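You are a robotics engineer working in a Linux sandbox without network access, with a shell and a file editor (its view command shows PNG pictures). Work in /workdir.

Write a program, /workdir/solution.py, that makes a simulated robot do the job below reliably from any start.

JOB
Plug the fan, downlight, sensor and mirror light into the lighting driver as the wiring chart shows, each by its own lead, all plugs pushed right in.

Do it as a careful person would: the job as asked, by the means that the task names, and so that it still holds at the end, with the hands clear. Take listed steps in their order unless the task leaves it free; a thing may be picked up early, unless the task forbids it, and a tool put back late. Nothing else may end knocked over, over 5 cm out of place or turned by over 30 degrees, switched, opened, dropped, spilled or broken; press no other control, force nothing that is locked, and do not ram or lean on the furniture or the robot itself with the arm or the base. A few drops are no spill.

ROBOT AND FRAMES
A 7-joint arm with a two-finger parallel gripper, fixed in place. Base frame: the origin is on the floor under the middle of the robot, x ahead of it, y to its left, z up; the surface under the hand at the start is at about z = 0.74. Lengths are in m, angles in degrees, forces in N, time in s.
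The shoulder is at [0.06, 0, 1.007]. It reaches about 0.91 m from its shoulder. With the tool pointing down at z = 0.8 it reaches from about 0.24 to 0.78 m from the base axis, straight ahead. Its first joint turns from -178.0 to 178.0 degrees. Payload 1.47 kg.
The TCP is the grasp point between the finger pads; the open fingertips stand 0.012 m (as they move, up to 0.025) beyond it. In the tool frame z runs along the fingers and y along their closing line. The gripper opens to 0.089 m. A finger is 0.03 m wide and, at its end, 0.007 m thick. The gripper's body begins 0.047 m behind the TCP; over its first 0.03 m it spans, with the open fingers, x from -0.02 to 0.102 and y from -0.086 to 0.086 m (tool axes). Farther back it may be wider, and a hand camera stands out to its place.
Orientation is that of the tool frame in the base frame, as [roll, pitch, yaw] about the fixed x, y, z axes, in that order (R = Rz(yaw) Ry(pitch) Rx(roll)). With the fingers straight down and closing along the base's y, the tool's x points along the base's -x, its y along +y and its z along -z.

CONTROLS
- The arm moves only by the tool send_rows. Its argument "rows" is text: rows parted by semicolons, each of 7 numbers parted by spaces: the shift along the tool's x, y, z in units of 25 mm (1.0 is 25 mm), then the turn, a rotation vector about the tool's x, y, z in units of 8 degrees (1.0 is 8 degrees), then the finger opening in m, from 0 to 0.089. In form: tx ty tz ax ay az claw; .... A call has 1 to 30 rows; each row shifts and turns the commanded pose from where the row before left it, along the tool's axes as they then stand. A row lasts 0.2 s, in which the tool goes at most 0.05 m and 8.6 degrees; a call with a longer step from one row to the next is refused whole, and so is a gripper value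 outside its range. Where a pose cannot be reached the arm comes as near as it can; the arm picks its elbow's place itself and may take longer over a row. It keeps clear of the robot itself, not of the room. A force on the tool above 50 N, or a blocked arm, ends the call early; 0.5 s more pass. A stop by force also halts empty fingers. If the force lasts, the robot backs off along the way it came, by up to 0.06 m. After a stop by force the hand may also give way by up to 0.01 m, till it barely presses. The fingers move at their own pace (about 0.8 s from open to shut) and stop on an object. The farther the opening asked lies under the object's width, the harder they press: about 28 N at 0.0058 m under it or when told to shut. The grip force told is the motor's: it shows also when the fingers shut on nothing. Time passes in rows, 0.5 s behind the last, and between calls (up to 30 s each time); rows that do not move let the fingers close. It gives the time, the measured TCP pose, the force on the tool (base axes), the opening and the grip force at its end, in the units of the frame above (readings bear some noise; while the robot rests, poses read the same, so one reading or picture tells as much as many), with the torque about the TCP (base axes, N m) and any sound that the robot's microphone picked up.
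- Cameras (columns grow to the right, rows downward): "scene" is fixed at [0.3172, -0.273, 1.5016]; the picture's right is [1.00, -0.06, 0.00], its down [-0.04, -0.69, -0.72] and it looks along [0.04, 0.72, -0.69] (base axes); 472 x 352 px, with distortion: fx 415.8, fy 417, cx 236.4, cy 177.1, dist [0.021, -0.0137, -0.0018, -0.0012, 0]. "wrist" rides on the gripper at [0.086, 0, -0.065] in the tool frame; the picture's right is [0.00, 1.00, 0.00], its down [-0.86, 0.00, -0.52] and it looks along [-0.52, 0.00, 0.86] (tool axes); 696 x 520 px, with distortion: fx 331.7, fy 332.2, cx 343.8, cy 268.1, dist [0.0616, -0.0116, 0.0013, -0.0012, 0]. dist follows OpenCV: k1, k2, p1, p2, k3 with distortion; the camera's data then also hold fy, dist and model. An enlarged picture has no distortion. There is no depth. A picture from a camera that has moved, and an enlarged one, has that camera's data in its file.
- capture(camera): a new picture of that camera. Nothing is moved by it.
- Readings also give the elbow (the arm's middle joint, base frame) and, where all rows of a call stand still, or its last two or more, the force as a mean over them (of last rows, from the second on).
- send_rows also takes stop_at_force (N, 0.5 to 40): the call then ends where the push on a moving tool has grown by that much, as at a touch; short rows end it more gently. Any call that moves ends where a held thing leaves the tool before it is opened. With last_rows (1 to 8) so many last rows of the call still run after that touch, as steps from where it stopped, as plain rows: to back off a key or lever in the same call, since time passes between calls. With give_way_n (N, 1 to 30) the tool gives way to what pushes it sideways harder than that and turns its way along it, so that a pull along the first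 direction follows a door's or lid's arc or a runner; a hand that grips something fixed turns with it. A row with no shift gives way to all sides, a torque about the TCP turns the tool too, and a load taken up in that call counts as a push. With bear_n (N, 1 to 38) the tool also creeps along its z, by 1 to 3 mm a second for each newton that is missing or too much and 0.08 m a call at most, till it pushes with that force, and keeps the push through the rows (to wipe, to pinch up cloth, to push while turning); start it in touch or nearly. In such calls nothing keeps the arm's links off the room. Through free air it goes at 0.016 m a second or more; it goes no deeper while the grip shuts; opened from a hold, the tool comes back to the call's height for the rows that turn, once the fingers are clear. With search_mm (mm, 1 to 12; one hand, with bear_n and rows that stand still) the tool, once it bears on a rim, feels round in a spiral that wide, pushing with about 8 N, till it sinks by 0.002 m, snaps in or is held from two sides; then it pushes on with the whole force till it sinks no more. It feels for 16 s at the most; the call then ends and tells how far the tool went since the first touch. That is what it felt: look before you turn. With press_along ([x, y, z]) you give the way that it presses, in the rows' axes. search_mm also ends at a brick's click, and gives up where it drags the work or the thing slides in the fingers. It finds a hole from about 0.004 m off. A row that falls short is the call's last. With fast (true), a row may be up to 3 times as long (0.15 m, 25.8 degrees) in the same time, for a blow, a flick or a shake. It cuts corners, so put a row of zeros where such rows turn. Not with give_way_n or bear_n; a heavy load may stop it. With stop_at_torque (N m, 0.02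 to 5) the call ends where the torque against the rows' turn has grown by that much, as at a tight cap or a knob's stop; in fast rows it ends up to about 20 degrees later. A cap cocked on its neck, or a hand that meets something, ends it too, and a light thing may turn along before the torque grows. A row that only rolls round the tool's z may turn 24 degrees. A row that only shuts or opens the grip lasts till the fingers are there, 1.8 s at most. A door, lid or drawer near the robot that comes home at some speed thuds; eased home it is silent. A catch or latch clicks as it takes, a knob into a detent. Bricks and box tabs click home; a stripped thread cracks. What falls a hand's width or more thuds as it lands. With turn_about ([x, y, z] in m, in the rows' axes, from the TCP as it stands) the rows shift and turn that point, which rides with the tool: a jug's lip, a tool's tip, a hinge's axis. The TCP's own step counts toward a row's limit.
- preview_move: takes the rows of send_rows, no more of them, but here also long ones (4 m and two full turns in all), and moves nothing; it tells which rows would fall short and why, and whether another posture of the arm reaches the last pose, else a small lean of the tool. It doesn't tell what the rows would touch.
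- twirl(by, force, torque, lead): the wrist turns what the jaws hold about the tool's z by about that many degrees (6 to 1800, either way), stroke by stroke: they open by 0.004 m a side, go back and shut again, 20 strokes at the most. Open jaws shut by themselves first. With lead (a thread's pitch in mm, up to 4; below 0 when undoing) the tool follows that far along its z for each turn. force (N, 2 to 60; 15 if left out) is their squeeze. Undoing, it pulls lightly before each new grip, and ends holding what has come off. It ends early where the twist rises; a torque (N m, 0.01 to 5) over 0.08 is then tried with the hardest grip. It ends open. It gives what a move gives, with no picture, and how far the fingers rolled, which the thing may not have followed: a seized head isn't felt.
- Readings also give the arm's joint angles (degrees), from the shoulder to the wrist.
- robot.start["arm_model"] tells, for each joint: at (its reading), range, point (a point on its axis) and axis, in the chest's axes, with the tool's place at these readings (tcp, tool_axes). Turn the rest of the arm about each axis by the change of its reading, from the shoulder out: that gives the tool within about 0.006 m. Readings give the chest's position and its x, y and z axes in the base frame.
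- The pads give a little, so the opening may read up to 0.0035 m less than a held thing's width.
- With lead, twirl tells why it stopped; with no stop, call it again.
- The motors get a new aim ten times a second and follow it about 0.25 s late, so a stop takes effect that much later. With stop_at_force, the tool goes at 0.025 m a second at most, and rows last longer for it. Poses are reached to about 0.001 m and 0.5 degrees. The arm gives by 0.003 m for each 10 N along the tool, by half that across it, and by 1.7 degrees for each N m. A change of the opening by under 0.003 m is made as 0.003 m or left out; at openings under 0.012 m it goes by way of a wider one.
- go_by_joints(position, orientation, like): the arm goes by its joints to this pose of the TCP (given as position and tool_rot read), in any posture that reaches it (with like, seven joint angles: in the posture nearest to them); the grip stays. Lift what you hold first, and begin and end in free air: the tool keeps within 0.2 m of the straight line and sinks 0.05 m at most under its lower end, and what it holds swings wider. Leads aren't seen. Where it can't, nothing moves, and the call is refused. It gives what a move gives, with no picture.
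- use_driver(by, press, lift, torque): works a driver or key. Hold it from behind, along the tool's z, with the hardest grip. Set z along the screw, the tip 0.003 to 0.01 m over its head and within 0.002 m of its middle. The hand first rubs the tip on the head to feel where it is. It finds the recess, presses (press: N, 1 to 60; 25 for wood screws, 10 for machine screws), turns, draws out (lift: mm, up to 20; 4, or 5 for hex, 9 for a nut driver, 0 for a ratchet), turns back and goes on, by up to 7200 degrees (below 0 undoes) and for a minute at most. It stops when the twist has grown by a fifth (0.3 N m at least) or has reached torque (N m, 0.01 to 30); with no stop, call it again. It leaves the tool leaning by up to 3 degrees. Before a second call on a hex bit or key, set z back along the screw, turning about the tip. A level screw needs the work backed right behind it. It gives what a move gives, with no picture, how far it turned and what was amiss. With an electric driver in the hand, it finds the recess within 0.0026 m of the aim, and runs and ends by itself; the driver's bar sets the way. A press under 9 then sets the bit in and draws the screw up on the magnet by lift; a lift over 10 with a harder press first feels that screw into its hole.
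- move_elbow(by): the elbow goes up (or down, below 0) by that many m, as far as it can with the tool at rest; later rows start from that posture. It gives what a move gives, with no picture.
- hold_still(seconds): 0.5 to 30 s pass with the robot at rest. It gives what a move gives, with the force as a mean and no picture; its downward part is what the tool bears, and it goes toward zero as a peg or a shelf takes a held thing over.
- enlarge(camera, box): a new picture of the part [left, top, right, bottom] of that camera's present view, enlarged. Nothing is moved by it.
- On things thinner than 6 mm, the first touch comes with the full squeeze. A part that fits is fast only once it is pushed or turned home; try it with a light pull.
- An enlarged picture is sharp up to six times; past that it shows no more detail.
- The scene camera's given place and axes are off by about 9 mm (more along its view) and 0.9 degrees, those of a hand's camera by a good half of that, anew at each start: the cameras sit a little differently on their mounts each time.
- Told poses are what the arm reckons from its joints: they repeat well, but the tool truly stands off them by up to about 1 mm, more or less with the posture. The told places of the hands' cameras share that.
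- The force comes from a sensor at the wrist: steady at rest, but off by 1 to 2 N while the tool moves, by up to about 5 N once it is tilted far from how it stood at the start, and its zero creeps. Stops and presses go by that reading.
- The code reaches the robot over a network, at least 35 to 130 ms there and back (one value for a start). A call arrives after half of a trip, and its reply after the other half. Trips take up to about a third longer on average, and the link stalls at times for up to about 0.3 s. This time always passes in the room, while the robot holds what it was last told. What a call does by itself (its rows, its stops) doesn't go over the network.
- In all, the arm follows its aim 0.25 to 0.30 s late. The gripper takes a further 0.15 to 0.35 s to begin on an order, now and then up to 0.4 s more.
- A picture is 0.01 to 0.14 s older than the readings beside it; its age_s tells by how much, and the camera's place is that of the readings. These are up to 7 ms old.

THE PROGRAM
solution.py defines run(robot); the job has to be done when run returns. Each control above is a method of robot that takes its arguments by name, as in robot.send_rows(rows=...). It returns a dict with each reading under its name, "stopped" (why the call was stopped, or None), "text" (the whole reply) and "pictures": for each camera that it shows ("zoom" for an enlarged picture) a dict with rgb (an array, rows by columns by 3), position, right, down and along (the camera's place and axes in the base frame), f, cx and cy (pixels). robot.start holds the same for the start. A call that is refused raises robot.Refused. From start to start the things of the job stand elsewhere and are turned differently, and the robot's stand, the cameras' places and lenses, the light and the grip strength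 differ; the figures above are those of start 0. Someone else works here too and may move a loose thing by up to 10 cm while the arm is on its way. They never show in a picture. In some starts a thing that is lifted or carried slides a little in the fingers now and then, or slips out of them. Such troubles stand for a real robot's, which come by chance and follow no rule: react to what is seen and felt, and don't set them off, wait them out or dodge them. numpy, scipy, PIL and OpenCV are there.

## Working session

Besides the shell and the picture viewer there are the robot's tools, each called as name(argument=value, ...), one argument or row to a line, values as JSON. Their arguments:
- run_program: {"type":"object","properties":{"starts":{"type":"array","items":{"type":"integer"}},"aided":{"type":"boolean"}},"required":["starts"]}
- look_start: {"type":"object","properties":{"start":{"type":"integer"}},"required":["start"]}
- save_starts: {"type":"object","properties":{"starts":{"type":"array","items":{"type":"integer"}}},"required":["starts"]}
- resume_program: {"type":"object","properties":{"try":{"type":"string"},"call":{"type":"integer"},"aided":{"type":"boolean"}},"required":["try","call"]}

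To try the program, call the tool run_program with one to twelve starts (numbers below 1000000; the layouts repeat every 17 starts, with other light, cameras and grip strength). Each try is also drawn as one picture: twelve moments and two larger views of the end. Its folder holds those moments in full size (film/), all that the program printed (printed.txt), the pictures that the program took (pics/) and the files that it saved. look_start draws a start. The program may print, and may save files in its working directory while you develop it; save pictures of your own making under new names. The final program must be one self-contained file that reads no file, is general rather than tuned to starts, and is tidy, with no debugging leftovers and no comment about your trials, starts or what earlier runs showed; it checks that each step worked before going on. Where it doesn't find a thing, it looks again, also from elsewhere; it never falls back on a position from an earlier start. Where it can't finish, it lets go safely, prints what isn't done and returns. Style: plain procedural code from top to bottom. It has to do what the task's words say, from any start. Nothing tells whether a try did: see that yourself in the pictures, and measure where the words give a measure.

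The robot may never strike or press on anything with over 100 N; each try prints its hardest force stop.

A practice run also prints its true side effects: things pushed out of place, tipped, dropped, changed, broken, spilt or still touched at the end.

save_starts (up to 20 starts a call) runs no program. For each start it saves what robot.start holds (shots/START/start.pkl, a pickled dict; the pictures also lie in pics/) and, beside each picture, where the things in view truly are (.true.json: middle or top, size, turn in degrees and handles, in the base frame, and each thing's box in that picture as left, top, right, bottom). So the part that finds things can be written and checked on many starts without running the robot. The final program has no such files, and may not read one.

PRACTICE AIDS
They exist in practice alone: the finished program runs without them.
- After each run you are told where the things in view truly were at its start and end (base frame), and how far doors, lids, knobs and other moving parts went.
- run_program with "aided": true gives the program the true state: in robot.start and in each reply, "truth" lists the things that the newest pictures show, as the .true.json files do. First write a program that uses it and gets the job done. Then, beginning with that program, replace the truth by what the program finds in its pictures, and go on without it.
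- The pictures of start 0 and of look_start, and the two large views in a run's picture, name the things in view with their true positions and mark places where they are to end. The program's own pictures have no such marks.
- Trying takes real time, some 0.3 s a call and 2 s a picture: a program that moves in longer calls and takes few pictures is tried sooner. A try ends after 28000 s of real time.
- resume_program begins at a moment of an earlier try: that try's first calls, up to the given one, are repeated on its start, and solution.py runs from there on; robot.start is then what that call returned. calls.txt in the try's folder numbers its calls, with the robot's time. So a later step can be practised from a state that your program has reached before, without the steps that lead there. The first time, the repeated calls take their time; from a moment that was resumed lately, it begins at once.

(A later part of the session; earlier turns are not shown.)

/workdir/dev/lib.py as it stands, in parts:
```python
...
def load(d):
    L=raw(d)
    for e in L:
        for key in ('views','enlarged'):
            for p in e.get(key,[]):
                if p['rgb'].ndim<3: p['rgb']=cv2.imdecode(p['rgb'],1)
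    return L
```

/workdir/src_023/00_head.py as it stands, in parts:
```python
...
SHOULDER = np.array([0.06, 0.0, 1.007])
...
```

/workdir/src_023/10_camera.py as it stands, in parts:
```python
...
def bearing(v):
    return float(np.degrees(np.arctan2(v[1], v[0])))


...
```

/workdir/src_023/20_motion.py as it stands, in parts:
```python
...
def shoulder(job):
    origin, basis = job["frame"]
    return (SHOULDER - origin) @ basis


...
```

```bash
cd /workdir && cat src/60_grasp.py
```

```text
# ---------------------------------------------------------------- choosing a grip

def fixed_points(job, middle):
    """Points near there on the row of boxes, on the fans, domes and tubes that stand on them, and on the plugs that are in."""
    plain = [(0.0, z) for z in np.arange(0, 0.071, 0.005)] + [(x, 0.071) for x in np.arange(0, 0.1, 0.005)]
    tall = ([(x, 0.080) for x in np.arange(0.008, 0.03, 0.005)] + [(0.032, z) for z in np.arange(0.08, 0.118, 0.005)]
            + [(x, 0.117) for x in np.arange(0.032, 0.1, 0.005)])
    boxes = [(x, y, z) for y in np.arange(middle[1] - 0.13, middle[1] + 0.13, 0.005)
             for x, z in plain + (tall if abs(y) > DRIVER_TOP[1] / 2 + 0.03 else [])]
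    plugs = [socket["at"] + [-out, y * half, z * half] for socket in job["sockets"] if socket["plugged"]
             for out, half in zip(np.arange(0.005, 0.06, 0.005), [PLUG_HALF[1]] * 6 + [CABLE_WIDTH] * 2 + [CABLE_WIDTH / 2] * 3)
             for y, z in itertools.product((-1, 1), repeat=2)]
    return np.array(boxes + plugs)


def hand_gaps(position, angles, opening, points, wanted=False):
    """How far each point is from the hand; below 0 inside it, and between its fingers unless it is wanted there."""
    local = (points - position) @ tool_axes(*angles)
    x, y, up = local[:, 0], np.abs(local[:, 1]) - opening / 2, FINGERTIP - local[:, 2]
    gaps = np.full(len(points), np.inf)
    for above, front, back, side in HAND:
        outside = np.stack([np.maximum(front - x, x - back), np.maximum(y - side, np.where(wanted, -y, -1.0)), above - up])
        gaps = np.minimum(gaps, np.linalg.norm(np.maximum(outside, 0), axis=0) + np.minimum(outside.max(0), 0))
    return gaps


def clear_way(job, start, end, opening=AJAR):
    """Whether the hand keeps off what is fixed on a straight move from one pose to another."""
    return all(hand_gaps(position, angles, opening, fixed_points(job, position)).min() > 0.001
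               for position, angles in zip(np.linspace(start[0], end[0], 9)[1:], np.linspace(start[1], end[1], 9)[1:]))


def wrist_strain(job, position, angles):
    """By how many degrees the last joint would be past its end if the elbow didn't give way; this counts more near the robot."""
    nearness = max(0.45 / np.linalg.norm((position - shoulder(job))[:2]), 1.0)
    return max(0.0, abs(angles[0] - azimuth(job, position) + 180.0) - 175.0) * nearness ** 2


def grip_choices(leans, rolls, backs, openings, floors):
    """All grips with these leans and rolls of the hand, shifts toward the cable, openings and fingertip heights.

    The turn is the hand's heading less the plug's: at -180 the camera is on the pin's side."""
    return [{"turn": turn, "lean": lean, "roll": roll, "back": back, "opening": opening, "floor": floor,
             "cost": abs(lean) / 12 + abs(roll) / 8 + (turn == -180) + abs(back - backs[0]) * 100 + (openings[0] - opening) * 100}
            for turn, lean, roll, back, opening, floor in itertools.product((0, -180, -360), leans, rolls, backs, openings, floors)]


def place_grip(thing, grip):
    """The grip's TCP and angles on a thing, and how far the fingertips then pass the thing's middle."""
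    flip = -1 if grip["turn"] == -180 else 1
    angles = np.array([thing["angles"][0] + grip["turn"], flip * grip["lean"], flip * grip["roll"]], float)
    axes = tool_axes(*angles)
    droop = FINGER_WIDTH / 2 * abs(axes[2, 0]) + (grip["opening"] / 2 + FINGER_END) * abs(axes[2, 1])
    beyond = min(0.006, (thing["at"][2] - grip["floor"] - droop) / -axes[2, 2])
    position = thing["at"] - plug_axes(thing["angles"])[:, 0] * grip["back"] + axes[:, 2] * (beyond - FINGERTIP)
    return {**grip, "position": position, "angles": angles, "beyond": beyond}


def clear_grips(job, thing, obstacles, choices, least_beyond):
    """Those of the grips on a thing that keep the hand off what is fixed and off the other leads, the best first.

    Grips that are like one that has been tried at this place come later."""
    fixed, grips = fixed_points(job, thing["at"]), []
    obstacles = obstacles[np.linalg.norm(obstacles[:, :2] - thing["at"][:2], axis=1) < 0.07]
    for grip in (place_grip(thing, choice) for choice in choices):
        pose = grip["position"], grip["angles"]
        if grip["beyond"] < least_beyond or wrist_strain(job, *pose) > MOST_STRAIN:
            continue
        raised = obstacles[obstacles[:, 2] > grip["floor"] - 0.0005]
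        weights = np.where(raised[:, 2] > grip["floor"] + 0.018, 0.3, 1.0)
        touch = weights @ np.clip(0.0025 - hand_gaps(*pose, grip["opening"], raised[:, :3], raised[:, 3] == WANTED), 0, 0.006) / 0.03
        if touch < 1 and hand_gaps(*pose, grip["opening"], fixed).min() > 0.002:
            grip["touch"] = touch
            grip["cost"] += 3 * touch + 200 * max(0.0, 0.005 - grip["beyond"]) + wrist_strain(job, *pose) / 30
            grip["cost"] += 4 * sum(np.exp(-(np.linalg.norm(pose[0] - tried) / 0.005) ** 2) for tried in job["grips"])
            grips.append(grip)
    return sorted(grips, key=lambda grip: grip["cost"])


def other_than(plug, points):
    """The lead points that aren't the plug's own body or the start of its own cable."""
    local = (points[:, :3] - plug["at"]) @ plug_axes([*plug["angles"][:2], 0])
    own = (points[:, 3] == plug["colour"]) & (np.abs(local[:, 0] + 0.012) < 0.033) & (np.abs(local[:, 1]) < 0.0115)
    return points[~own]


def way_into(grip):
    """The poses by which the hand comes into a grip: high over it, just short of it, and the grip's own."""
    short = grip["position"] - 0.075 * tool_axes(*grip["angles"])[:, 2]
    return [(position, grip["angles"]) for position in (np.array([*short[:2], TRAVEL_HEIGHT]), short, grip["position"])]


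def carrying_way(start, end):
    """The poses by which a plug goes up, clear of the boxes, over, and down to a pose."""
    (first, first_angles), (last, last_angles) = start, end
    return [(np.array([first[0], first[1], CARRY_HEIGHT]), first_angles),
            (np.array([min(first[0], -0.06), first[1], CARRY_HEIGHT]), first_angles),
            (np.array([min(last[0], -0.06), last[1], CARRY_HEIGHT]), last_angles), end]


def can_carry(job, grip, end):
    """Whether the arm can get into a grip, and from there over to a pose."""
    return within_reach(job, way_into(grip) + carrying_way((grip["position"], grip["angles"]), end))


def seated_pose(plug, grip, socket, roll):
    """The TCP and angles at which the held plug is right in the socket, rolled by that much about its pin."""
    aim = Rotation.from_euler("x", roll, degrees=True).as_matrix() @ plug_axes([*plug["angles"][:2], grip["roll"]]).T
    heading, roll, pitch = Rotation.from_matrix(aim @ tool_axes(*grip["angles"]) @ FINGERS_DOWN).as_euler("ZXY", degrees=True)
    return seat(socket) + aim @ (grip["position"] - plug["at"]), np.array([grip["turn"] + wrap(heading - grip["turn"]), -pitch, roll])


def grip_for_plugging(job, plug, points, socket):
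    """A grip in which the plug can be picked up and pushed into the socket; None if there is none."""
    choices = grip_choices((0, 10, 20), (0, 8, -8, 15, -15), (0.007, 0.003, 0.012, 0.017), (AJAR, 0.02), (0.001, 0.0048))
    fixed, plans, postures = fixed_points(job, socket["at"]), [], set()
    for grip in clear_grips(job, plug, other_than(plug, points), choices, 0.0005):
        for roll in (0,) if socket["is_port"] else (0, 15, -15):
            posture, seated = (grip["turn"], grip["lean"], grip["roll"], roll), seated_pose(plug, grip, socket, roll)
            strain = wrist_strain(job, *seated)
            if posture not in postures and strain < MOST_STRAIN and hand_gaps(*seated, AJAR, fixed).min() > 0.002:
                postures.add(posture)
                plans.append((grip["cost"] + abs(roll) / 10 + strain / 30, {**grip, "socket_roll": roll}, seated))
    for _, grip, seated in sorted(plans, key=lambda plan: plan[0])[:30]:
        if can_carry(job, grip, (seated[0] + [0.008, 0, 0], seated[1])):
            return grip
    return None


def crowding(job, colour, spot, places):
    """How bad each place is for the plug that now lies at the spot: near other leads, the boxes or the edge, or too far off."""
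    points = job["points"]
    own = np.flatnonzero(points[:, 3] == colour)
    others = np.delete(points, own[along_cable(points[own], spot) < 0.16], 0) if len(own) else points
    room = cKDTree(others[:, :2]).query(places[:, :2])[0]
    way = np.linalg.norm((places - spot)[:, :2], axis=1)
    costs = 0.15 * way + np.maximum(0.04 - way, 0) - np.minimum(room, 0.04) + 0.5 * np.maximum(np.abs(places[:, 0] + 0.145) - 0.035, 0)
    for socket in job["wiring"][colour]:
        costs += socket["plugged"] * np.maximum(np.linalg.norm(places - socket["at"], axis=1) - 0.65 * LEAD_LENGTH, 0)
    return costs


def around(point, distances):
    """Places on level rings round a point."""
    return np.array([point + distance * level(heading) for distance in distances for heading in range(0, 360, 20)])


def laying_pose(thing, grip, place, turn):
    """The TCP and angles that lay the held thing down at a place, turned by that much."""
    swing = Rotation.from_euler("z", turn, degrees=True).as_matrix()
    return place + swing @ (grip["position"] - thing["at"]), grip["angles"] + [turn, 0, 0]


def where_to_lay(job, plug, grip):
    """The pose in which to lay a gripped plug down in the open, if possible turned toward the boxes."""
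    places = around(np.array([*plug["at"][:2], PLUG_HALF[2]]), (0.03, 0.06, 0.09, 0.12, 0.15))
    costs = crowding(job, plug["colour"], plug["at"], places)
    toward_boxes = -float(np.clip(plug["angles"][0], -45, 45))
    for k, turn in itertools.product(np.argsort(costs)[:10], (toward_boxes, 0.0)):
        position, angles = laying_pose(plug, grip, places[k], turn)
        if clear_way(job, (position + [0, 0, 0.05], angles), (position, angles)) and can_carry(job, grip, (position, angles)):
            return position, angles
    return None


def best_hold(job, points, colour, cable, costs):
    """The best place for a grip on that colour's cable among the lead points, and the grips there; None if there is none.

    The costs tell how unsuited each of the cable's points on the map is."""
    choices = grip_choices((0, 12, -12), (0, 10, -10), (0.0,), (AJAR, 0.016), (-0.002,))
    own = points[(points[:, 3] == colour) & (points[:, 0] > TABLE_FRONT + 0.005), :3]
    costs, best = costs[cKDTree(cable[:, :2]).query(own[:, :2])[1]], {"cost": 12.0}
    while len(own) and costs.min() < best["cost"]:
        cost, apart = costs.min(), np.linalg.norm(own - own[costs.argmin()], axis=1)
        costs[apart < 0.006] = np.inf
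        middle, patch = own[apart < 0.005].mean(0), own[apart < 0.01, :2] - own[apart < 0.01, :2].mean(0)
        along, across = np.linalg.svd(patch)[2]
        if len(patch) >= 8 and np.abs(patch @ across).max() < 0.005:
            hold, marked = {"at": middle, "angles": np.array([bearing(along) % 180, 0, 0])}, points.copy()
            marked[(points[:, 3] == colour) & (np.linalg.norm(points[:, :3] - middle, axis=1) < 0.022), 3] = WANTED
            grips = clear_grips(job, hold, marked, choices, 0.0005)
            if grips and cost + grips[0]["cost"] < best["cost"]:
                best = {**hold, "grips": grips, "cost": cost + grips[0]["cost"]}
    return best if "grips" in best else None


def places_to_lay_out(job, colour, legs):
    """Places for the hold on a lead, and headings for its legs from there, that put its plugs in the open; the best first."""
    x, y, headings = (part.ravel() for part in np.meshgrid(np.arange(-0.25, -0.08, 0.02), np.arange(-0.44, 0.41, 0.02),
                                                           np.arange(-105, 106, 15)))
    ends = x + 1j * y
    landing = np.array([leg + along + 1j * aside for leg in legs for along in (-0.01, 0.015)
                        for aside in np.linspace(-0.025, 0.025, 5) * len(legs)])
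    landings = ends[:, None] + np.exp(1j * np.radians(headings))[:, None] * landing
    points = job["points"]
    others = np.append(points[points[:, 3] != colour, :2], [[1.0, 0.0]], 0)
    room = cKDTree(others).query(np.stack([landings.real, landings.imag], -1), distance_upper_bound=0.03)[0]
    costs = (4 * np.maximum(1 - room / 0.03, 0) + 40 * np.maximum(np.abs(landings.real + 0.155) - 0.035, 0)).mean(1)
    goal = np.mean([socket["at"] for socket in empty_sockets(job, colour)], 0)
    costs += 3 * np.abs(landings.imag.mean(1) - goal[1]) + 0.3 * (headings * azimuth(job, goal) > 0)
    costs += np.abs(headings) / 300
    for filled in filled_seats(job, colour):
        costs += 30 * np.maximum(np.hypot(x - filled[0], y - filled[1]) - 0.8 * (LEAD_LENGTH - legs[0]), 0)
    return [(costs[k], np.array([x[k], y[k], 0.0]), headings[k]) for k in np.argsort(costs)[:40]]


def laying_out_way(job, colour, grip, legs, end, heading, angles):
    """The poses by which a lead is lifted till its plugs hang, taken over, and laid out to the end, plugs first."""
    start, short, long, ahead = grip["position"], min(legs), max(legs), level(heading)
    top, first, last = long + 0.09 + FINGERTIP, end + (long + 0.02) * ahead, end + (short + 0.02) * ahead
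    way = [start + [0, 0, 0.03], [min(start[0], -0.13), start[1], top / 2], [-0.14, np.clip(start[1], -0.33, 0.22), top],
           first + [0, 0, top], first + [0, 0, top - 0.06]]
    for swing, spare in zip(np.radians([0, 22, 45, 68, 87]), (0.02, 0.005, -0.005, 0.0, 0.02)):
        way.append(last - (short + spare) * np.sin(swing) * ahead + [0, 0, FINGERTIP + (short + spare) * np.cos(swing)])
    way = np.array(way)
    for filled in filled_seats(job, colour):
        slack = max(0.85 * (LEAD_LENGTH - long), np.linalg.norm(way[0] - filled))
        way = filled + (way - filled) * np.minimum(1, slack / np.linalg.norm(way - filled, axis=1, keepdims=True))
    return [(position, grip["angles"] if k < 3 else angles) for k, position in enumerate(way)]


def plan_laying_out(job, colour, hold, legs, heading):
    """A grip on the hold and the way on from it, for a lead whose legs now have that heading; None if there is none."""
    plans, postures = [], {}
    for grip in hold["grips"]:
        postures.setdefault((grip["turn"], grip["lean"], grip["roll"]), grip)
    for (cost, end, new_heading), grip, whole in itertools.product(places_to_lay_out(job, colour, legs), postures.values(), (0, 360, -360)):
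        angles = grip["angles"] + [wrap(new_heading - heading) + whole, 0, 0]
        strain = max(wrist_strain(job, end + reach * level(new_heading), angles) for reach in (0, max(legs)))
        if strain < 30:
            plans.append((cost + grip["cost"] + strain / 20 + abs(angles[0] - grip["angles"][0]) / 400, grip, end, new_heading, angles))
    plans.sort(key=lambda plan: plan[0])
    for _, grip, end, new_heading, angles in (plans[int(k ** 1.8)] for k in range(int(len(plans) ** (1 / 1.8)))):
        way = laying_out_way(job, colour, grip, legs, end, new_heading, angles)
        if within_reach(job, way_into(grip) + way):
            say("   lay out", hold["at"] * 1000, np.array(legs) * 1000, grip_text(grip), "from", round(heading), "to", end[:2] * 1000, new_heading)
            return grip, way
    return None
```

```bash
cd /workdir && cat src/70_act.py
```

```text
# ---------------------------------------------------------------- handling the plugs

def rise(job):
    """Go straight up, if the tool is too low to travel."""
    position = tool_pose(job)[0]
    if position[2] < TRAVEL_HEIGHT:
        move(job, [position[0], position[1], TRAVEL_HEIGHT])


def let_go(job, opening=AJAR):
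    """Open the fingers and draw them back along their own length."""
    set_claw(job, opening)
    position, angles = tool_pose(job)
    move(job, position - 0.05 * tool_axes(*angles)[:, 2], step=0.01, stop_at_force=SNAG_FORCE)
    rise(job)
    job["claw"] = AJAR


def reach_for(job, grip):
    """Bring the hand over a grip."""
    job["claw"] = grip["opening"]
    return all(move(job, *pose) for pose in way_into(grip)[:2])


def close_on(job, grip, least, most):
    """Lower the hand gently into a grip and shut it. Unless it then holds something of that width, it lets go again."""
    job["grips"].append(grip["position"])
    move(job, grip["position"] - 0.04 * tool_axes(*grip["angles"])[:, 2], grip["angles"], step=0.02)
    move(job, grip["position"], grip["angles"], step=0.004, stop_at_force=TOUCH_FORCE)
    short = np.linalg.norm(tool_pose(job)[0] - grip["position"])
    held = short < np.clip(grip["beyond"] + 0.001, 0.002, 0.0055) - min(grip["floor"], 0) and least < set_claw(job, 0.0) < most
    say("   grip", held, "short", round(short * 1000, 1), "width", job["reading"]["grip_width"])
    if not held:
        let_go(job, grip["opening"])
    return held


def still_there(job, plug):
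    """Whether the hand camera shows the plug where it was measured."""
    view = look(job)
    marks = colours_at(job, view, plug["at"] + grid([-0.011, -0.004, 0], [0.002, 0, 0], [0, 0.002, 0], 12, 5) @ plug_axes(plug["angles"]).T)
    note(job, "hover", views=[view["told"]], plug=plug, share=np.mean(marks == plug["colour"]))
    return np.sum(marks == plug["colour"]) >= 3 * np.sum(marks == BARE)


def pick_up(job, plug, grip):
    """Grip the plug, provided that it still lies where it was measured."""
    widest = 0.0205 if abs(plug["angles"][2]) > 12 else 0.0175
    if reach_for(job, grip) and still_there(job, plug) and close_on(job, grip, 0.012, widest):
        grip["position"], grip["angles"] = tool_pose(job)
        return True
    say("   not picked")
    rise(job)
    return False


def haul(job, position, angles=None):
    """Move slowly with a lead in the hand: on after a passing tug, but not if the lead stays caught or slips out."""
    before = np.array(job["reading"]["contact_force"])
    for _ in range(3):
        if move(job, position, angles, step=0.02, stop_at_force=SNAG_FORCE):
            return True
        if "force" not in str(job["reading"]["stopped"]) or np.linalg.norm(job["reading"]["contact_force"] - before) > 2:
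            break
    return False


def carry(job, position, angles):
    """Take the held plug up, over and down to a pose."""
    return all(haul(job, *pose) for pose in carrying_way(tool_pose(job), (position, angles)))


def lay_down(job, height):
    """Lower what the hand holds till it touches or the TCP is at that height, and let go."""
    position, angles = tool_pose(job)
    for x in np.arange(position[0], position[0] - 0.1, -0.02):
        if clear_way(job, ([x, *position[1:]], angles), ([x, position[1], height], angles)):
            haul(job, [x, *position[1:]])
            move(job, [*tool_pose(job)[0][:2], height], step=0.004, stop_at_force=TOUCH_FORCE)
            break
    let_go(job)


def press(job, force, rows, **options):
    """Bear on the socket with that force."""
    ahead = [float(part) for part in tool_axes(*tool_pose(job)[1])[0]]
    send(job, [[0, 0, 0, 0, 0, 0, job["claw"]]] * rows, bear_n=force, press_along=ahead, **options)


def push_home(job, position, angles):
    """Push the held plug into its socket, feeling for the hole if need be. Tells whether it snapped in."""
    job["heard"] = ""
    move(job, position + [0.004, 0, 0], angles, step=0.001, stop_at_force=5)
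    say("   touch", (tool_pose(job)[0] - position) * 1000)
    for search in (0, 4, 7):
        if "snap" in job["heard"] and search or job["reading"]["grip_width"] < 0.01:
            break
        if search:
            say("   search", search, (tool_pose(job)[0] - position) * 1000)
            press(job, 20, 3, search_mm=search)
        press(job, PUSH_FORCE + search, 8)
        press(job, 1, 6)
    off = tool_pose(job)[0] - position
    say("   pushed", off * 1000, job["heard"])
    return "snap" in job["heard"] and "pop" not in job["heard"] and np.linalg.norm(off[1:]) < 0.012


def plug_in(job, sighting):
    """Pick the plug up and put it into its socket; if it won't go in, lay it down again. Tells whether it tried."""
    plug, socket = sighting["plug"], sighting["socket"]
    grip = plug and grip_for_plugging(job, plug, sighting["near"], socket)
    if not grip:
        return False
    say("   plug in", grip_text(grip))
    if not pick_up(job, plug, grip):
        return True
    position, angles = seated_pose(plug, grip, socket, grip["socket_roll"])
    table_level = grip["position"][2] - plug["at"][2] + PLUG_HALF[2]
    if (plug["at"] + plug_axes(plug["angles"])[:, 0] * (PLUG_HALF[0] + PIN_LENGTH))[0] > -0.002:
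        haul(job, grip["position"] - level(plug["angles"][0]) * 0.015)
    if carry(job, position - [0.03, 0, 0], angles) and haul(job, position - [0.018, 0, 0], angles):
        note(job, "hand", views=[look(job, box=[250, 270, 440, 470])["told"]], plug=plug, grip=dict(grip), pose=tool_pose(job))
        if push_home(job, position, angles):
            socket["plugged"] = True
            let_go(job)
            return True
        move(job, tool_pose(job)[0] - [0.03, 0, 0], step=0.003, stop_at_force=25)
        laying = where_to_lay(job, {**plug, "angles": np.zeros(3), "at": seat(socket)}, {**grip, "position": position, "angles": angles})
        if laying is not None:
            carry(job, laying[0] + [0, 0, 0.02], laying[1])
    lay_down(job, table_level)
    return True


def press_in(job, colour, socket):
    """Measure a plug that has been put in, and push it home again if a pull on its lead has drawn it back.

    If in doubt it is pushed once. Tells whether the plug was left alone."""
    views, enlarged = look_closely(job, seat(socket))
    plug = fit_plug(job, enlarged, colour, seat(socket), np.zeros(3))
    say("   seat", NAMES[colour], (plug["at"] - seat(socket)) * 1000, plug["angles"], round(plug["fit"], 2))
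    note(job, "seat", enlarged=[v["told"] for v in enlarged], plug=dict(plug), at=seat(socket), colour=colour)
    if plug["fit"] < 0.6:
        plug["at"], plug["angles"] = seat(socket), np.zeros(3)
    gap = seat(socket)[0] - plug["at"][0]
    socket["stands_out"] = gap > 0.0008
    if gap < 0 or socket["presses"] >= (3 if socket["stands_out"] else 1):
        return True
    socket["presses"] += 1
    others = {**job, "sockets": [other for other in job["sockets"] if other is not socket]}
    grip = grip_for_plugging(others, plug, lead_points(job, views, plug["at"], 0.06), socket)
    say("   press in", grip and grip_text(grip))
    if grip and pick_up(job, plug, grip):
        press(job, PUSH_FORCE, 8)
        press(job, 1, 6)
        let_go(job)
    return False


def shift_plug(job, sighting):
    """Take a plug that can't be gripped well, by any part of its body, and lay it in the open. Tells whether it tried."""
    plug, postures = sighting["plug"], {}
    choices = grip_choices((0, 15, -15), (0, 10, -10, 20, -20, 28, -28), (0.004, -0.005, 0.013, -0.014, 0.021, -0.022),
                           (AJAR, 0.019), (0.001, 0.0048))
    for grip in clear_grips(job, plug, other_than(plug, sighting["near"]), choices, -0.002) if plug else ():
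        postures.setdefault((grip["turn"], grip["lean"], grip["roll"]), grip)
    for grip in list(postures.values())[:6]:
        laying = within_reach(job, way_into(grip)) and where_to_lay(job, plug, grip)
        if laying:
            say("   shift", grip_text(grip), "to", laying[0] * 1000, laying[1][0])
            if pick_up(job, plug, grip):
                slid = grip["position"] - level(plug["angles"][0]) * np.sign(grip["back"]) * 0.035 + [0, 0, 0.003]
                if abs(grip["back"]) > 0.01 and clear_way(job, (grip["position"], grip["angles"]), (slid, grip["angles"])):
                    haul(job, slid)
                carry(job, laying[0] + [0, 0, 0.02], laying[1])
                lay_down(job, laying[0][2])
            return True
    return False


def lay_out(job, colour):
    """Lift a lead by its cable, off and from under the others, and lay it on top with its plugs in the open.

    A lead with both plugs loose is taken by its middle, else near the loose plug. Tells whether it tried."""
    cable, lengths = job["leads"][colour]["cable"], job["leads"][colour]["lengths"]
    whole = not filled_seats(job, colour)
    if len(cable) < 20:
        return False
    costs = 60 * np.abs(lengths - LEAD_LENGTH / 2) if whole else 20 * np.abs(lengths - 0.09) + 20 * (lengths < 0.035)
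    costs += sum(4 * np.exp(-(np.linalg.norm((cable - tried)[:, :2], axis=1) / 0.025) ** 2) for tried in job["holds"])
    rough = best_hold(job, job["points"] - [0, 0, 0.004, 0], colour, cable, costs)
    spot = rough["at"] if rough else cable[costs.argmin()]
    job["holds"].append(spot)
    views, _ = look_closely(job, spot)
    near = np.concatenate([lead_points(job, views, spot, 0.07), pins_and_boots(job, views[-1], spot)])
    hold = best_hold(job, near, colour, cable, costs + 20 * (np.abs(cable - spot)[:, :2].max(1) > 0.04))
    note(job, "cable", views=[v["told"] for v in views], at=spot, colour=colour, plug=None, points=near)
    if hold is None:
        say("   no hold", spot * 1000, rough is None)
        return False
    apart = np.linalg.norm((cable - hold["at"])[:, :2], axis=1)
    length = lengths[apart.argmin()]
    legs = [length - 0.017, LEAD_LENGTH - length - 0.017] if whole else [length]
    heading = hold["angles"][0] + 90 * whole
    heading += 180 * ((cable[(apart < apart.min() + 0.1) & (lengths <= length)].mean(0) - hold["at"]) @ level(heading) < 0)
    plan = plan_laying_out(job, colour, hold, legs, heading)
    if plan is None:
        say("   no way", hold["at"] * 1000, len(hold["grips"]))
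        return False
    grip, way = plan
    if reach_for(job, grip) and close_on(job, grip, 0.001, 0.006):
        set_claw(job, CABLE_WIDTH / 2)                  # the hardest grip would squeeze the cable out at the fingertips
        if all(haul(job, *pose) for pose in way):
            job["on_top"] = colour
        say("   held", job["reading"]["grip_width"])
        lay_down(job, FINGERTIP + CABLE_WIDTH / 2)
    rise(job)
    return True
```

```bash
cd /workdir && cat src/80_plan.py src/90_run.py; cat dev/common.py; cat dev/odd.sh; ls runs | tail -20
```

```text
# ---------------------------------------------------------------- what to do next

def lies_badly(job, colour):
    """Whether a loose plug of that lead is hidden, or the whole lead lies near the boxes or under a lead that is in.

    A lead that hangs over the table's edge doesn't count: it is safer to plug in its other end first."""
    spots, points = job["leads"][colour]["spots"], job["points"]
    if len(spots) < len(empty_sockets(job, colour)):
        return not job["leads"][colour]["hangs"]
    if filled_seats(job, colour):
        return False
    foremost = max(spot[0] for spot in spots)
    if job["on_top"] == colour:
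        return foremost > -0.06
    tied = points[np.isin(points[:, 3], [other for other in job["wiring"] if filled_seats(job, other)]), :2]
    return foremost > -0.11 or cKDTree(points[points[:, 3] == colour, :2]).query(tied)[0].min(initial=1) < 0.012


def hindrance(job, colour):
    """How far this lead, once it is plugged in, would lie over the other loose leads toward their middles."""
    left, right = (socket["at"][:2] for socket in job["wiring"][colour])
    bend = (left + right) / 2 - [np.sqrt(max(LEAD_LENGTH ** 2 - np.sum((left - right) ** 2), 0)) / 2, 0]
    course = cKDTree(np.concatenate([np.linspace(end, bend, 40) for end in (left, right)]))
    others = [lead for other, lead in job["leads"].items() if other != colour and empty_sockets(job, other)]
    return sum((2 * lead["lengths"][course.query(lead["cable"][:, :2])[0] < 0.02].max(initial=0) / LEAD_LENGTH) ** 2 for lead in others)


def next_lead(job):
    """The lead to work on: one that is begun, else the handiest and least hindering; one that keeps failing waits its turn."""
    colours = [colour for colour in job["wiring"] if empty_sockets(job, colour)]
    return min(colours, default=None,
               key=lambda colour: (job["steps"][colour] // 9, len(empty_sockets(job, colour)), colour != job["on_top"],
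                                   hindrance(job, colour) + 0.6 * lies_badly(job, colour)))


def socket_for(job, colour, spot, spots, middle):
    """The socket for the plug at the spot, chosen so that the lead's two legs won't cross."""
    sockets = sorted(empty_sockets(job, colour), key=lambda socket: -socket["at"][1])
    others = [other for other in spots if other is not spot]
    if len(sockets) == 2 and others:
        return sockets[int(np.cross(others[0] - spot, middle - spot)[2] > 0)]
    return min(sockets, key=lambda socket: np.linalg.norm(socket["at"] - spot))


def sight_plug(job, colour, spot, spots):
    """Look closely at a spot: gives the plug there, if it is made out, the leads round it and the socket that it is for."""
    points = job["points"]
    middle = np.append(points[points[:, 3] == colour, :3], [spot], 0).mean(0)
    views, enlarged = look_closely(job, spot)
    plug = measure_plug(job, views, enlarged, colour, spot)
    near = np.concatenate([lead_points(job, views, spot, 0.06), pins_and_boots(job, views[-1], plug["at"] * [1, 1, 0] + [0, 0, PLUG_HALF[2]] if plug else spot)])
    if plug:
        outward = bearing(plug["at"] - middle)
        plug["angles"][0] = outward + wrap(plug["angles"][0] - outward)
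    note(job, "close", views=[v["told"] for v in views], enlarged=[v["told"] for v in enlarged], at=spot, colour=colour, plug=plug, points=near)
    say(" ", NAMES[colour], spot[:2] * 1000, plug and (plug["at"] * 1000).round().tolist(), plug and plug["angles"].round().tolist(), "->", round(socket_for(job, colour, spot, spots, middle)["at"][1], 3))
    return {"colour": colour, "spot": spot, "plug": plug, "near": near, "socket": socket_for(job, colour, spot, spots, middle)}


def work_on(job, colour):
    """Do one thing for a lead: plug in one of its plugs, or else bring them to where they can be gripped.

    Each way of going about it comes later the more often it has been tried."""
    job["steps"][colour] += 1
    job["on_top"] = colour if job["on_top"] == colour else None
    spots, sightings = job["leads"][colour]["spots"], {}
    options = [((-1.0 if lies_badly(job, colour) else 0.7) + 0.3 * job["laid_out"][colour], None, lay_out)]
    for (k, spot), (act, delay) in itertools.product(enumerate(spots), ((plug_in, 0.0), (shift_plug, 1.5))):
        tried = sum(earlier is act and np.linalg.norm(spot - place) < 0.015 for earlier, place in job["tries"])
        options.append((tried + delay + 0.05 * k, k, act))
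    for _, k, act in sorted(options, key=lambda option: option[0]):
        if act is lay_out:
            job["laid_out"][colour] += 1
            if lay_out(job, colour) or lay_out(job, colour):
                return
        else:
            sightings[k] = sightings.get(k) or sight_plug(job, colour, spots[k], spots)
            if act(job, sightings[k]):
                job["tries"].append((act, spots[k]))
                return
    say("   nothing to do")
    job["steps"][colour] += 3
def run(robot):
    picture = robot.start["pictures"]["wrist"]
    tool = Rotation.from_euler("xyz", robot.start["tool_rot"], degrees=True).as_matrix()
    job = {"robot": robot, "reading": robot.start, "heard": "", "claw": AJAR, "frame": BASE_FRAME, "mount": np.zeros(6),
           "eye": np.subtract(picture["position"], robot.start["position"]) @ tool, "sockets": [],
           "steps": dict.fromkeys(NAMES, 0), "laid_out": dict.fromkeys(NAMES, 0), "on_top": None, "tries": [], "grips": [], "holds": []}
    if not survey(job):
        print("Not done: the driver and the eight sockets weren't found, so nothing is plugged in.")
        return
    job["wiring"] = read_chart(job)
    if job["wiring"] is None:
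        print("Not done: the wiring chart couldn't be read, so nothing is plugged in.")
        return
    ends = sorted(((colour, socket) for colour, sockets in job["wiring"].items() for socket in sockets), key=lambda end: end[1]["at"][1])
    for _ in range(MOST_STEPS):
        look_over_table(job)
        colour = next_lead(job)
        if colour is not None:
            work_on(job, colour)
        elif all([press_in(job, *end) for end in ends]):
            break
    left = [(colour, socket) for colour, socket in ends if socket["stands_out"] or not socket["plugged"]]
    for colour, socket in left:
        print(f"Not done: the {NAMES[colour]} lead isn't plugged right into {'the driver' if socket['is_port'] else 'its fitting'}.")
    if not left:
        print("All eight plugs are in, as the chart shows.")
import pickle, time, traceback
import resource
LOG=[]; PK=open('log.pkl','wb'); TXT=open('log.txt','w')
np.set_printoptions(precision=3,suppress=True,linewidth=200)
def note(job,kind,**k):
    e=dict(kind=kind,frame=job['frame'],mount=job['mount'],table_colour=job.get('table_colour'),plugged=[s['at'] for s in job['sockets'] if s.get('plugged')],time=job['reading']['time_s'],**k)
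    for key in ('views','enlarged'):
        if key in e: e[key]=[{**p,'rgb':cv2.imencode('.png',np.asarray(p['rgb']))[1]} for p in e[key]]
    if kind=='map': 
        so=[{**s,'pictures':[]} for s in job['sockets']]; wi={c:[so[[t is s for t in job['sockets']].index(True)] for s in ss] for c,ss in job['wiring'].items()}
        e['state']=pickle.dumps({**{q:job[q] for q in ('frame','mount','eye','table_colour')},'sockets':so,'wiring':wi})
    pickle.dump(e,PK); PK.flush(); LOG.append({'kind':kind})
def say(*a): print(*[np.round(x,1) if isinstance(x,np.ndarray) else round(float(x),4) if isinstance(x,float) else x for x in a],file=TXT,flush=True)
def say_move(job,position,angles,options):
    p,a=tool_pose(job); r=job['reading']
    if options.get('stop_at_force') in (4,5): return
    loose=position[2]>0.12
    if r['stopped'] or np.linalg.norm(p-position)>(0.04 if loose else 0.004) or np.abs(a-angles).max()>(15 if loose else 3):
        I=lambda v:np.rint(v).astype(int).tolist()
        say('   MOVE',I(np.array(position)*1000),I(angles),'got',I(p*1000),I(a),'F',I(r['contact_force']),r['grip_width'],'J',I(r['joint angles']),str(r["stopped"])[16:70],r.get('heard',''))
def grip_text(g): return ' '.join(f"{q[:2]}={g[q]*(1000 if q in ('back','opening','beyond','floor') else 1):.3g}" for q in ('turn','lean','roll','back','opening','floor','socket_roll','beyond','touch') if q in g)
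real_run=run
def run(robot):
    t=time.time()
    try: real_run(robot)
    except Exception: say(traceback.format_exc()); print(traceback.format_exc()[-300:])
    finally: say('MB',resource.getrusage(0).ru_maxrss//1024,'cpu',round(time.process_time()),'real',round(time.time()-t),'maps',sum(e['kind']=='map' for e in LOG))
#!/bin/bash
cd /workdir
for d in runs/$1_*; do echo $d $(tail -1 $d/log.txt) held $(grep held $d/log.txt | awk '{printf "%s ", $2*1000}') $(grep -o 'thud\|pop' $d/log.txt | tr '\n' ' '); grep -h 'MOVE\|grip False\|not picked\|search\|shift\|no hold\|no way\|nothing\|doubted\|press in\|None None\|Error' $d/log.txt | sed 's/  */ /g; s/, / /g; s/: the force on the tool changed.*/FORCE/' | cut -c1-150; done
022_start31
022_start32
022_start33
022_start34
022_start37
022_start38
022_start42
022_start43
023_start103
023_start107
023_start108
023_start109
023_start110
023_start111
023_start113
023_start114
023_start116
023_start19
023_start30
023_start34
```

```bash
cd /workdir && for s in 116 30; do echo == $s; grep -h "seat\|press in\|^map" runs/023_start$s/log.txt | tail -45 | cut -c1-140; done; grep -h " seat " runs/023_*/log.txt | awk '{gsub(/[\[\]]/," "); print $3}' | sort -n | awk '{a[NR]=$1} END {for(i=1;i<=NR;i++) printf "%s ", a[i]; print ""}'; dev/odd.sh 023 | cut -c1-170
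```

```text
== 116
map 7 t 558 in 4
map 8 t 611 in 5
map 9 t 667 in 6
map 10 t 761 in 6
map 11 t 828 in 7
map 12 t 899 in 8
   seat green [ 0.8 -0.2 -0.9] [0.2 0.9 0.6] 0.91
   seat yellow [ 0.6  0.5 -0.6] [0.3 1.5 1.3] 0.86
   seat green [ 0.8  0.4 -0.4] [ 0.1  1.  -0.2] 0.87
   seat red [-0.2  0.6 -0.7] [-0.3  3.   0.2] 0.92
   press in tu=0 le=0 ro=0 ba=7 op=24 fl=1 so=0 be=6 to=0
   seat yellow [ 0.1 -0.  -0.6] [0.3 2.2 2.4] 0.91
   seat blue [ 0.2  0.4 -0.7] [0.1 2.5 2.4] 0.92
   seat blue [ 0.9  0.2 -0.3] [-0.2  1.3  1.9] 0.91
   seat red [0.3 0.2 0.1] [ 1.8 -1.   2.9] 0.8
map 13 t 977 in 8
   seat green [ 0.4 -0.2 -0.7] [0.1 1.6 1. ] 0.87
   seat yellow [ 0.5  0.5 -0.3] [ 0.5  1.2 -0.5] 0.84
   seat green [ 0.9  0.6 -0.7] [0.1 1.  1.6] 0.88
   seat red [ 0.2  0.6 -0.7] [-0.5  2.9  2.2] 0.91
   seat yellow [-0.1  0.1 -0.2] [0.4 2.2 1.2] 0.91
   press in tu=0 le=0 ro=0 ba=7 op=24 fl=1 so=0 be=6 to=0
   seat blue [-0.   0.2 -0.3] [-0.2  2.1  2.9] 0.92
   press in tu=0 le=0 ro=0 ba=7 op=24 fl=1 so=0 be=6 to=0
   seat blue [ 0.7  0.1 -0.2] [-0.5  0.8  4.8] 0.9
   seat red [ 0.  -0.2  0.8] [ 3.6 -2.6  6.5] 0.75
map 14 t 1068 in 8
   seat green [ 0.8 -0.1 -0.8] [0.3 1.1 0.3] 0.91
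   seat yellow [ 0.6  0.5 -0.6] [0.3 1.  0.4] 0.88
   seat green [ 0.5  0.4 -0.2] [0.1 1.1 0.8] 0.88
   seat red [ 0.1  0.4 -0.6] [-0.4  2.9  0.3] 0.91
   seat yellow [-0.1  0.3 -0.4] [0.2 3.1 1.1] 0.91
   seat blue [-0.2  0.3 -0.5] [-0.2  3.   1.8] 0.92
   seat blue [ 0.9  0.3 -0.6] [-0.2  1.   3. ] 0.91
   seat red [-0.  -0.1  0.5] [ 3.  -2.2  3.9] 0.72
   press in tu=0 le=0 ro=0 ba=7 op=24 fl=1 so=0 be=6 to=0
map 15 t 1152 in 8
   seat green [ 0.5 -0.2 -0.6] [0.2 0.6 0.4] 0.91
   seat yellow [ 0.7  0.3 -0.6] [0.3 1.2 0.5] 0.87
   seat green [ 0.7  0.2 -0.4] [ 0.2  1.2 -0.3] 0.88
   seat red [-0.1  0.5 -0.6] [-0.6  2.9  1.9] 0.92
   seat yellow [ 0.1  0.2 -0.6] [0.3 3.1 0.5] 0.91
   seat blue [-0.1  0.3 -0.6] [-0.1  3.   3.1] 0.91
   seat blue [ 0.7  0.1 -0.3] [-0.4  0.4  4.9] 0.91
   seat red [ 0.1 -0.7  0.1] [ 4.1 -1.   5. ] 0.79
== 30
map 0 t 44 in 0
map 1 t 100 in 1
map 2 t 162 in 2
map 3 t 241 in 2
map 4 t 297 in 3
map 5 t 360 in 4
map 6 t 460 in 4
map 7 t 524 in 5
map 8 t 595 in 6
map 9 t 685 in 6
map 10 t 753 in 7
map 11 t 826 in 8
   seat green [0.5 0.1 0.1] [-1.2 -1.4 -6.4] 0.62
   seat yellow [0.3 1.3 0.1] [-0.  -1.  -1.3] 0.82
   seat green [1.2 1.  0. ] [-0.1  0.2 -0.3] 0.87
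   seat red [0.5 1.3 0.4] [-0.3  0.7  0.6] 0.87
   seat yellow [0.1 1.2 0.5] [ 0.1  1.5 -2.6] 0.91
   seat blue [-0.1  1.6  0.7] [0.3 0.4 0.2] 0.88
   press in tu=0 le=0 ro=0 ba=7 op=24 fl=1 so=0 be=6 to=0
   seat blue [ 1.2 -0.1 -0.1] [1.9 0.7 4.5] 0.91
   seat red [0.6 0.6 0.2] [ 0.9 -0.4  4.3] 0.77
map 12 t 911 in 8
   seat green [0.3 0.3 0.3] [-1.1 -1.1 -6.5] 0.62
   seat yellow [0.3 1.2 0.4] [ 0.  -1.3 -1.1] 0.87
   seat green [ 1.5  1.2 -0.6] [-0.1  0.2 -0.3] 0.87
   seat red [0.7 1.8 0.1] [-0.2  0.7  1.2] 0.88
   seat yellow [-0.1  1.4  0.6] [0.  1.4 0.2] 0.91
   press in tu=0 le=0 ro=0 ba=7 op=24 fl=1 so=0 be=6 to=0
   seat blue [0.  1.7 0.7] [0.2 0.9 0.7] 0.87
   seat blue [ 0.9 -0.4  0.3] [1.9 0.9 1.3] 0.9
   seat red [0.2 0.3 1.1] [ 2.6 -2.6  9.4] 0.73
map 13 t 991 in 8
   seat green [0.4 0.2 0.1] [-1.2 -1.3 -6.4] 0.62
   seat yellow [0.6 1.4 0.1] [ 0.1 -1.4 -0.6] 0.84
   seat green [1.4 0.8 0. ] [-0.1  0.1 -0.2] 0.88
   seat red [1.  2.1 0. ] [-0.2  0.7  0.9] 0.88
   seat yellow [0.4 1.4 0.3] [-0.1  1.4 -0.9] 0.91
   seat blue [-0.1  1.4  1. ] [-0.   0.7  2.5] 0.86
   seat blue [ 0.8 -0.5  0.4] [1.9 1.2 1.6] 0.9
   seat red [0.8 0.5 0.2] [0.2 0.8 4.1] 0.76
-0.7 -0.3 -0.2 -0.2 -0.1 -0.1 -0.1 -0.1 -0.1 -0.1 -0.1 -0. -0. 0. 0. 0. 0.1 0.1 0.1 0.1 0.1 0.1 0.1 0.1 0.2 0.2 0.2 0.2 0.2 0.2 0.3 0.3 0.3 0.3 0.3 0.3 0.3 0.3 0.3 0.3 0.3 0.3 0.4 0.4 0.4 0.4 0.4 0.4 0.4 0.4 0.4 0.4 0.4 0.5 0.5 0.5 0.5 0.5 0.5 0.5 0.5 0.5 0.5 0.5 0.5 0.6 0.6 0.6 0.6 0.6 0.6 0.6 0.6 0.6 0.6 0.6 0.6 0.6 0.6 0.6 0.7 0.7 0.7 0.7 0.7 0.7 0.7 0.7 0.7 0.7 0.7 0.7 0.7 0.8 0.8 0.8 0.8 0.8 0.8 0.8 0.8 0.8 0.8 0.8 0.9 0.9 0.9 0.9 0.9 0.9 0.9 0.9 0.9 0.9 0.9 0.9 0.9 1. 1. 1. 1. 1.1 1.1 1.1 1.1 1.1 1.1 1.1 1.1 1.1 1.1 1.2 1.2 1.2 1.2 1.2 1.2 1.3 1.3 1.4 1.4 1.5 1.5 1.5 
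runs/023_start103 MB 231 cpu 68 real 1017 maps 12 held 3.6 3.6 3.6
runs/023_start107 MB 233 cpu 67 real 995 maps 11 held 3.5 3.5
runs/023_start108 MB 222 cpu 69 real 1034 maps 12 held 3.5 3.5 3.5
runs/023_start109 MB 231 cpu 68 real 1030 maps 12 held 4.1 3.6 4.1
 MOVE [-120 270 307] [0 -6 0] got [-99 250 270] [0 -5 0] F [0 0 0] 0.024 J [72 58 36 25 -27 105 -138] 
 MOVE [-120 270 307] [0 -6 0] got [-103 252 274] [0 -5 0] F [0 0 0] 0.024 J [73 57 32 24 -24 105 -139] 
runs/023_start110 MB 237 cpu 81 real 1258 maps 13 held 3.5 4 4
 press in tu=0 le=0 ro=0 ba=7 op=24 fl=1 so=0 be=6 to=0
runs/023_start111 MB 248 cpu 69 real 1044 maps 12 held 3.5 3.2 3.5
runs/023_start113 MB 231 cpu 68 real 1012 maps 12 held 3.6 3.6 4
runs/023_start114 MB 227 cpu 66 real 962 maps 11 held 3.6 3.6
runs/023_start116 MB 236 cpu 104 real 1601 maps 16 held 4 3.6 4 4
 MOVE [-231 367 119] [-150 0 0] got [-222 353 142] [-150 0 0] F [0 1 0] 0.0036 J [120 26 -29 101 14 57 11] : the arm was blocked (arm near the robot's
 press in tu=0 le=0 ro=0 ba=7 op=24 fl=1 so=0 be=6 to=0
 press in tu=0 le=0 ro=0 ba=7 op=24 fl=1 so=0 be=6 to=0
 press in tu=0 le=0 ro=0 ba=7 op=24 fl=1 so=0 be=6 to=0
 press in tu=0 le=0 ro=0 ba=7 op=24 fl=1 so=0 be=6 to=0
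runs/023_start19 MB 234 cpu 72 real 1110 maps 13 held 3.9 3.1 3.6
 grip False short 11.9 width 0.0204
 not picked
runs/023_start30 MB 231 cpu 90 real 1394 maps 14 held 4.1 3.6 3.6
 press in tu=0 le=0 ro=0 ba=7 op=24 fl=1 so=0 be=6 to=0
 press in tu=0 le=0 ro=0 ba=7 op=24 fl=1 so=0 be=6 to=0
runs/023_start34 MB 222 cpu 72 real 1158 maps 13 held 3.6 4 3.6 4
 MOVE [-250 380 39] [-150 0 0] got [-247 376 47] [-150 0 0] F [0 0 0] 0.004 J [113 33 -16 104 12 44 16] : the arm was blocked (arm near the robot's bo
```

```bash
cd /workdir && grep -h "blocked" runs/0*/log.txt runs/0*/printed.txt 2>/dev/null | sed 's/  */ /g' | cut -c1-220 | tail -20; ls runs/023_start116; head -c 1500 runs/023_start116/calls.txt; grep -h -i "blocked" runs/023_start116/calls.txt | head -3 | cut -c1-400; python3 - <<'E'
import pickle
s=pickle.load(open('shots/0/start.pkl','rb'))
for j in s['arm_model']['joints'] if 'joints' in s['arm_model'] else [s['arm_model']]: print(j)
E
```

```text
 MOVE [-233, -574, 108] [-49, -13, 0] got [-231, -552, 109] [-49, -12, 0] F [0, -1, 0] 0.024 J [-24, 41, 24, 79, -17, 75, -174] stopped in row 5: the arm was blocked (hand on som 
 MOVE [-327, -544, 99] [-62, -20, 0] got [-323, -519, 103] [-61, -18, 0] F [0, 1, 0] 0.0237 J [-3, 27, -5, 100, 5, 71, -175] stopped in row 7: the arm was blocked (hand on som 
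 MOVE [-253, 440, 98] [-232, 0, 0] got [-253, 440, 146] [-232, 0, 0] F [1, -1, -2] 0.0245 J [110, 43, -7, 68, 5, 69, 109] stopped in row 2: the arm was blocked (arm near th 
 MOVE [-231, 367, 119] [-150, 0, 0] got [-222, 353, 142] [-150, 0, 0] F [0, 1, 0] 0.0036 J [120, 26, -29, 101, 14, 57, 11] : the arm was blocked (arm near the robot's body); the 
 MOVE [-250, 380, 39] [-150, 0, 0] got [-247, 376, 47] [-150, 0, 0] F [0, 0, 0] 0.004 J [113, 33, -16, 104, 12, 44, 16] : the arm was blocked (arm near the robot's body); the 
stopped in row 2: the arm was blocked (arm near the robot's body); the commanded pose is now the measured one time_s: 602.0
stopped in row 2: the arm was blocked (arm near the robot's body); the commanded pose is now the measured one
calls.txt
film
film.png
log.pkl
log.txt
pics
printed.txt
solution.py
1 4.4 s send_rows
2 5.2 s send_rows
3 7.1 s go_by_joints
4 8.1 s send_rows
5 8.2 s capture
6 14.1 s send_rows
7 14.1 s capture
8 17.1 s send_rows
9 17.2 s capture
10 19.8 s send_rows
11 19.8 s capture
12 21.8 s send_rows
13 21.9 s capture
14 23.3 s send_rows
15 23.3 s capture
16 25.9 s send_rows
17 26.0 s capture
18 28.4 s send_rows
19 28.4 s capture
20 30.0 s send_rows
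21 30.0 s capture
22 32.4 s send_rows
23 32.5 s capture
24 37.8 s send_rows
25 37.9 s capture
26 40.9 s send_rows
27 40.9 s capture
28 42.7 s send_rows
29 42.8 s capture
30 44.4 s send_rows
31 44.4 s capture
32 46.0 s send_rows
33 46.1 s capture
34 51.6 s send_rows
35 51.6 s capture
36 51.7 s enlarge
37 53.5 s send_rows
38 53.5 s capture
39 53.6 s enlarge
40 55.0 s send_rows
41 55.0 s capture
42 55.1 s enlarge
43 56.6 s preview_move
44 59.8 s send_rows
45 60.8 s send_rows
46 60.9 s capture
47 62.0 s send_rows
48 64.8 s send_rows
49 66.2 s send_rows
50 69.7 s send_rows
51 70.5 s send_rows
52 81.3 s send_rows
53 83.7 s send_rows
54 84.8 s send_rows
55 84.8 s enlarge
56 87.6 s send_rows
57 89.8 s send_rows
58 91.6 s send_rows
59 92.8 s send_rows
60 95.4 s send_rows
61 96.4 s send_rows
62 98.4 s send_rows
63 98.5 s capture
64 100.3 s send_rows
65 100.3 s capture
66 101.1 s send_rows
67 101.9 s send_rows
68 103.8 s go_by_joints
69 104.6 s send_rows
70 104.7 s capture
71 106.3 s send_rows
72 106.3 s capture
73 111.9 s send_rows
74 112.0 s capture
75 112.0 s enlarge
76 113.9 s send_rows
77 113.9 s capture
78 114.0 s {'at': [71.1, -13.04, -0.68, 124.49, -0.17, 68.55, -109.53], 'range': [[-175.0, 175.0], [-116.0, 118.0], [-175.0, 175.0], [-3.0, 181.0], [-175.0, 175.0], [-95.0, 178.0], [-175.0, 175.0]], 'point': [[0.06, 0.0, 0.0], [0.06, 0.0, 0.0], [0.0386, -0.0626, 0.2854], [0.0557, -0.0144, 0.2973], [0.1719, 0.3127, 0.2442], [0.1719, 0.3127, 0.2442], [0.1972, 0.3844, 0.1472]], 'axis': [[0.0, 0.0, 1.0], [-0.9461, 0.324, 0.0], [-0.0731, -0.2135, 0.9742], [-0.9422, 0.3349, 0.0027], [0.3108, 0.8773, -0.3656], [-0.9426, 0.3339, -0.0001], [0.0001, -0.0001, -1.0]], 'slides': [False, False, False, False, False, False, False], 'tcp': [0.1973, 0.3844, -0.0026], 'tool_axes': [[-1.0, -0.0004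, -0.0001], [-0.0004, 1.0, -0.0001], [0.0001, -0.0001, -1.0]]}
```

```bash
cd /workdir && cat dev/lib.py | head -40; grep -h "lay out" runs/02[03]_*/log.txt | sed 's/.* to //' | tr -d '[]' | awk '{print $1,$2,$3}' | sort -k2,2n | tail -25
```

```text
import sys, glob, pickle, time, json
sys.path.insert(0,'/workdir/dev')
from geo import save, tile
for _f in sorted(glob.glob('/workdir/src/*.py')): exec(compile(open(_f).read(),_f,'exec'))
np.set_printoptions(precision=4,suppress=True,linewidth=200)
def small(im,f): return cv2.resize(im,None,fx=f,fy=f,interpolation=cv2.INTER_AREA)
def say(*a): pass
def note(*a,**k): pass
def say_move(*a): pass
def raw(d):
    L=[]; f=open(d+'/log.pkl','rb')
    while f.peek(1):
        e=pickle.load(f); L+= e if isinstance(e,list) else [e]
    return L
def load(d):
    L=raw(d)
    for e in L:
        for key in ('views','enlarged'):
            for p in e.get(key,[]):
                if p['rgb'].ndim<3: p['rgb']=cv2.imdecode(p['rgb'],1)
    return L
-190. 400. -75
-230. 400. -75
-230. 400. -75
-230. 400. -75
-230. 400. -75
-230. 400. -75
-230. 400. -75
-230. 400. -75
-230. 400. -75
-230. 400. -75
-230. 400. -75
-230. 400. -75
-230. 400. -75
-230. 400. -75
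-230. 400. -75
-230. 400. -75
-230. 400. -75
-230. 400. -75
-230. 400. -75
-230. 400. -75
-230. 400. -75
-230. 400. -75
-230. 400. -75
-250. 400. -60
-270. 440. -60
```

```bash
cd /workdir && grep -l "arm near th" runs/0*/log.txt runs/0*/printed.txt; python3 - <<'E'
exec(open('dev/lib.py').read())
import re
for d in sorted(glob.glob('runs/023_*')):
    f=open(d+'/log.pkl','rb'); e=pickle.load(f); o,b=e['frame']
    job={'frame':e['frame']}
    outs=[]
    for l in open(d+'/log.txt'):
        if 'lay out' in l:
            x,y,h=[float(v) for v in re.sub(r'[\[\]]',' ',l.split(' to ')[-1]).split()]
            p=o+b@[x/1000,y/1000,0]
            outs.append((round(x),round(y),round(bearing(p-SHOULDER)),round(float(np.linalg.norm((p-SHOULDER)[:2])),2)))
    print(d[5:],o.round(3),round(bearing(b[:,0]),1),shoulder(job).round(3),outs)
E
```

```text
runs/020_start26/log.txt
runs/023_start116/log.txt
runs/023_start34/log.txt
runs/021_start26/printed.txt
023_start103 [0.414 0.471 0.741] 45.1 [-0.583 -0.082  0.266] [(-230, 400, 99, 0.6), (-250, -100, 42, 0.33), (-230, 140, 77, 0.42)]
023_start107 [0.524 0.09  0.741] 0.0 [-0.464 -0.09   0.266] [(-230, 400, 65, 0.54), (-230, 100, 39, 0.3)]
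023_start108 [0.449 0.506 0.741] 45.0 [-0.633 -0.082  0.266] [(-230, 380, 94, 0.61), (-250, 360, 94, 0.58), (-230, -440, 3, 0.54)]
023_start109 [0.413 0.541 0.741] 45.0 [-0.632 -0.133  0.266] [(-230, 400, 98, 0.67), (-250, -100, 50, 0.38), (-230, -440, 8, 0.51)]
023_start110 [0.45  0.434 0.74 ] 45.0 [-0.583 -0.032  0.267] [(-230, 400, 96, 0.56), (-230, -140, 28, 0.37), (-230, -440, -4, 0.54)]
023_start111 [0.378 0.505 0.74 ] 45.0 [-0.582 -0.132  0.267] [(-230, 400, 102, 0.64), (-250, -100, 51, 0.33), (-170, -440, 8, 0.51)]
023_start113 [0.413 0.4   0.74 ] 45.1 [-0.533 -0.032  0.267] [(-230, 400, 100, 0.53), (-230, 380, 99, 0.51), (-230, -440, -8, 0.51)]
023_start114 [0.414 0.4   0.741] 45.0 [-0.533 -0.032  0.266] [(-230, 400, 100, 0.53), (-250, -80, 35, 0.29)]
023_start116 [0.414 0.47  0.741] 45.0 [-0.583 -0.082  0.266] [(-230, 400, 99, 0.6), (-250, 400, 100, 0.59), (-190, 400, 96, 0.62), (-230, -440, 0, 0.5)]
023_start19 [0.307 0.506 0.741] 45.0 [-0.533 -0.183  0.266] [(-210, 380, 105, 0.65), (-230, 20, 79, 0.36), (-230, 180, 95, 0.47)]
023_start30 [0.484 0.472 0.74 ] 45.2 [-0.634 -0.032  0.267] [(-230, 400, 92, 0.59), (-250, -100, 35, 0.39), (-230, -440, 0, 0.57)]
023_start34 [0.413 0.469 0.74 ] 45.0 [-0.581 -0.082  0.267] [(-230, 400, 99, 0.6), (-250, 380, 99, 0.57), (-190, 400, 96, 0.62), (-230, -440, -1, 0.5)]
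```

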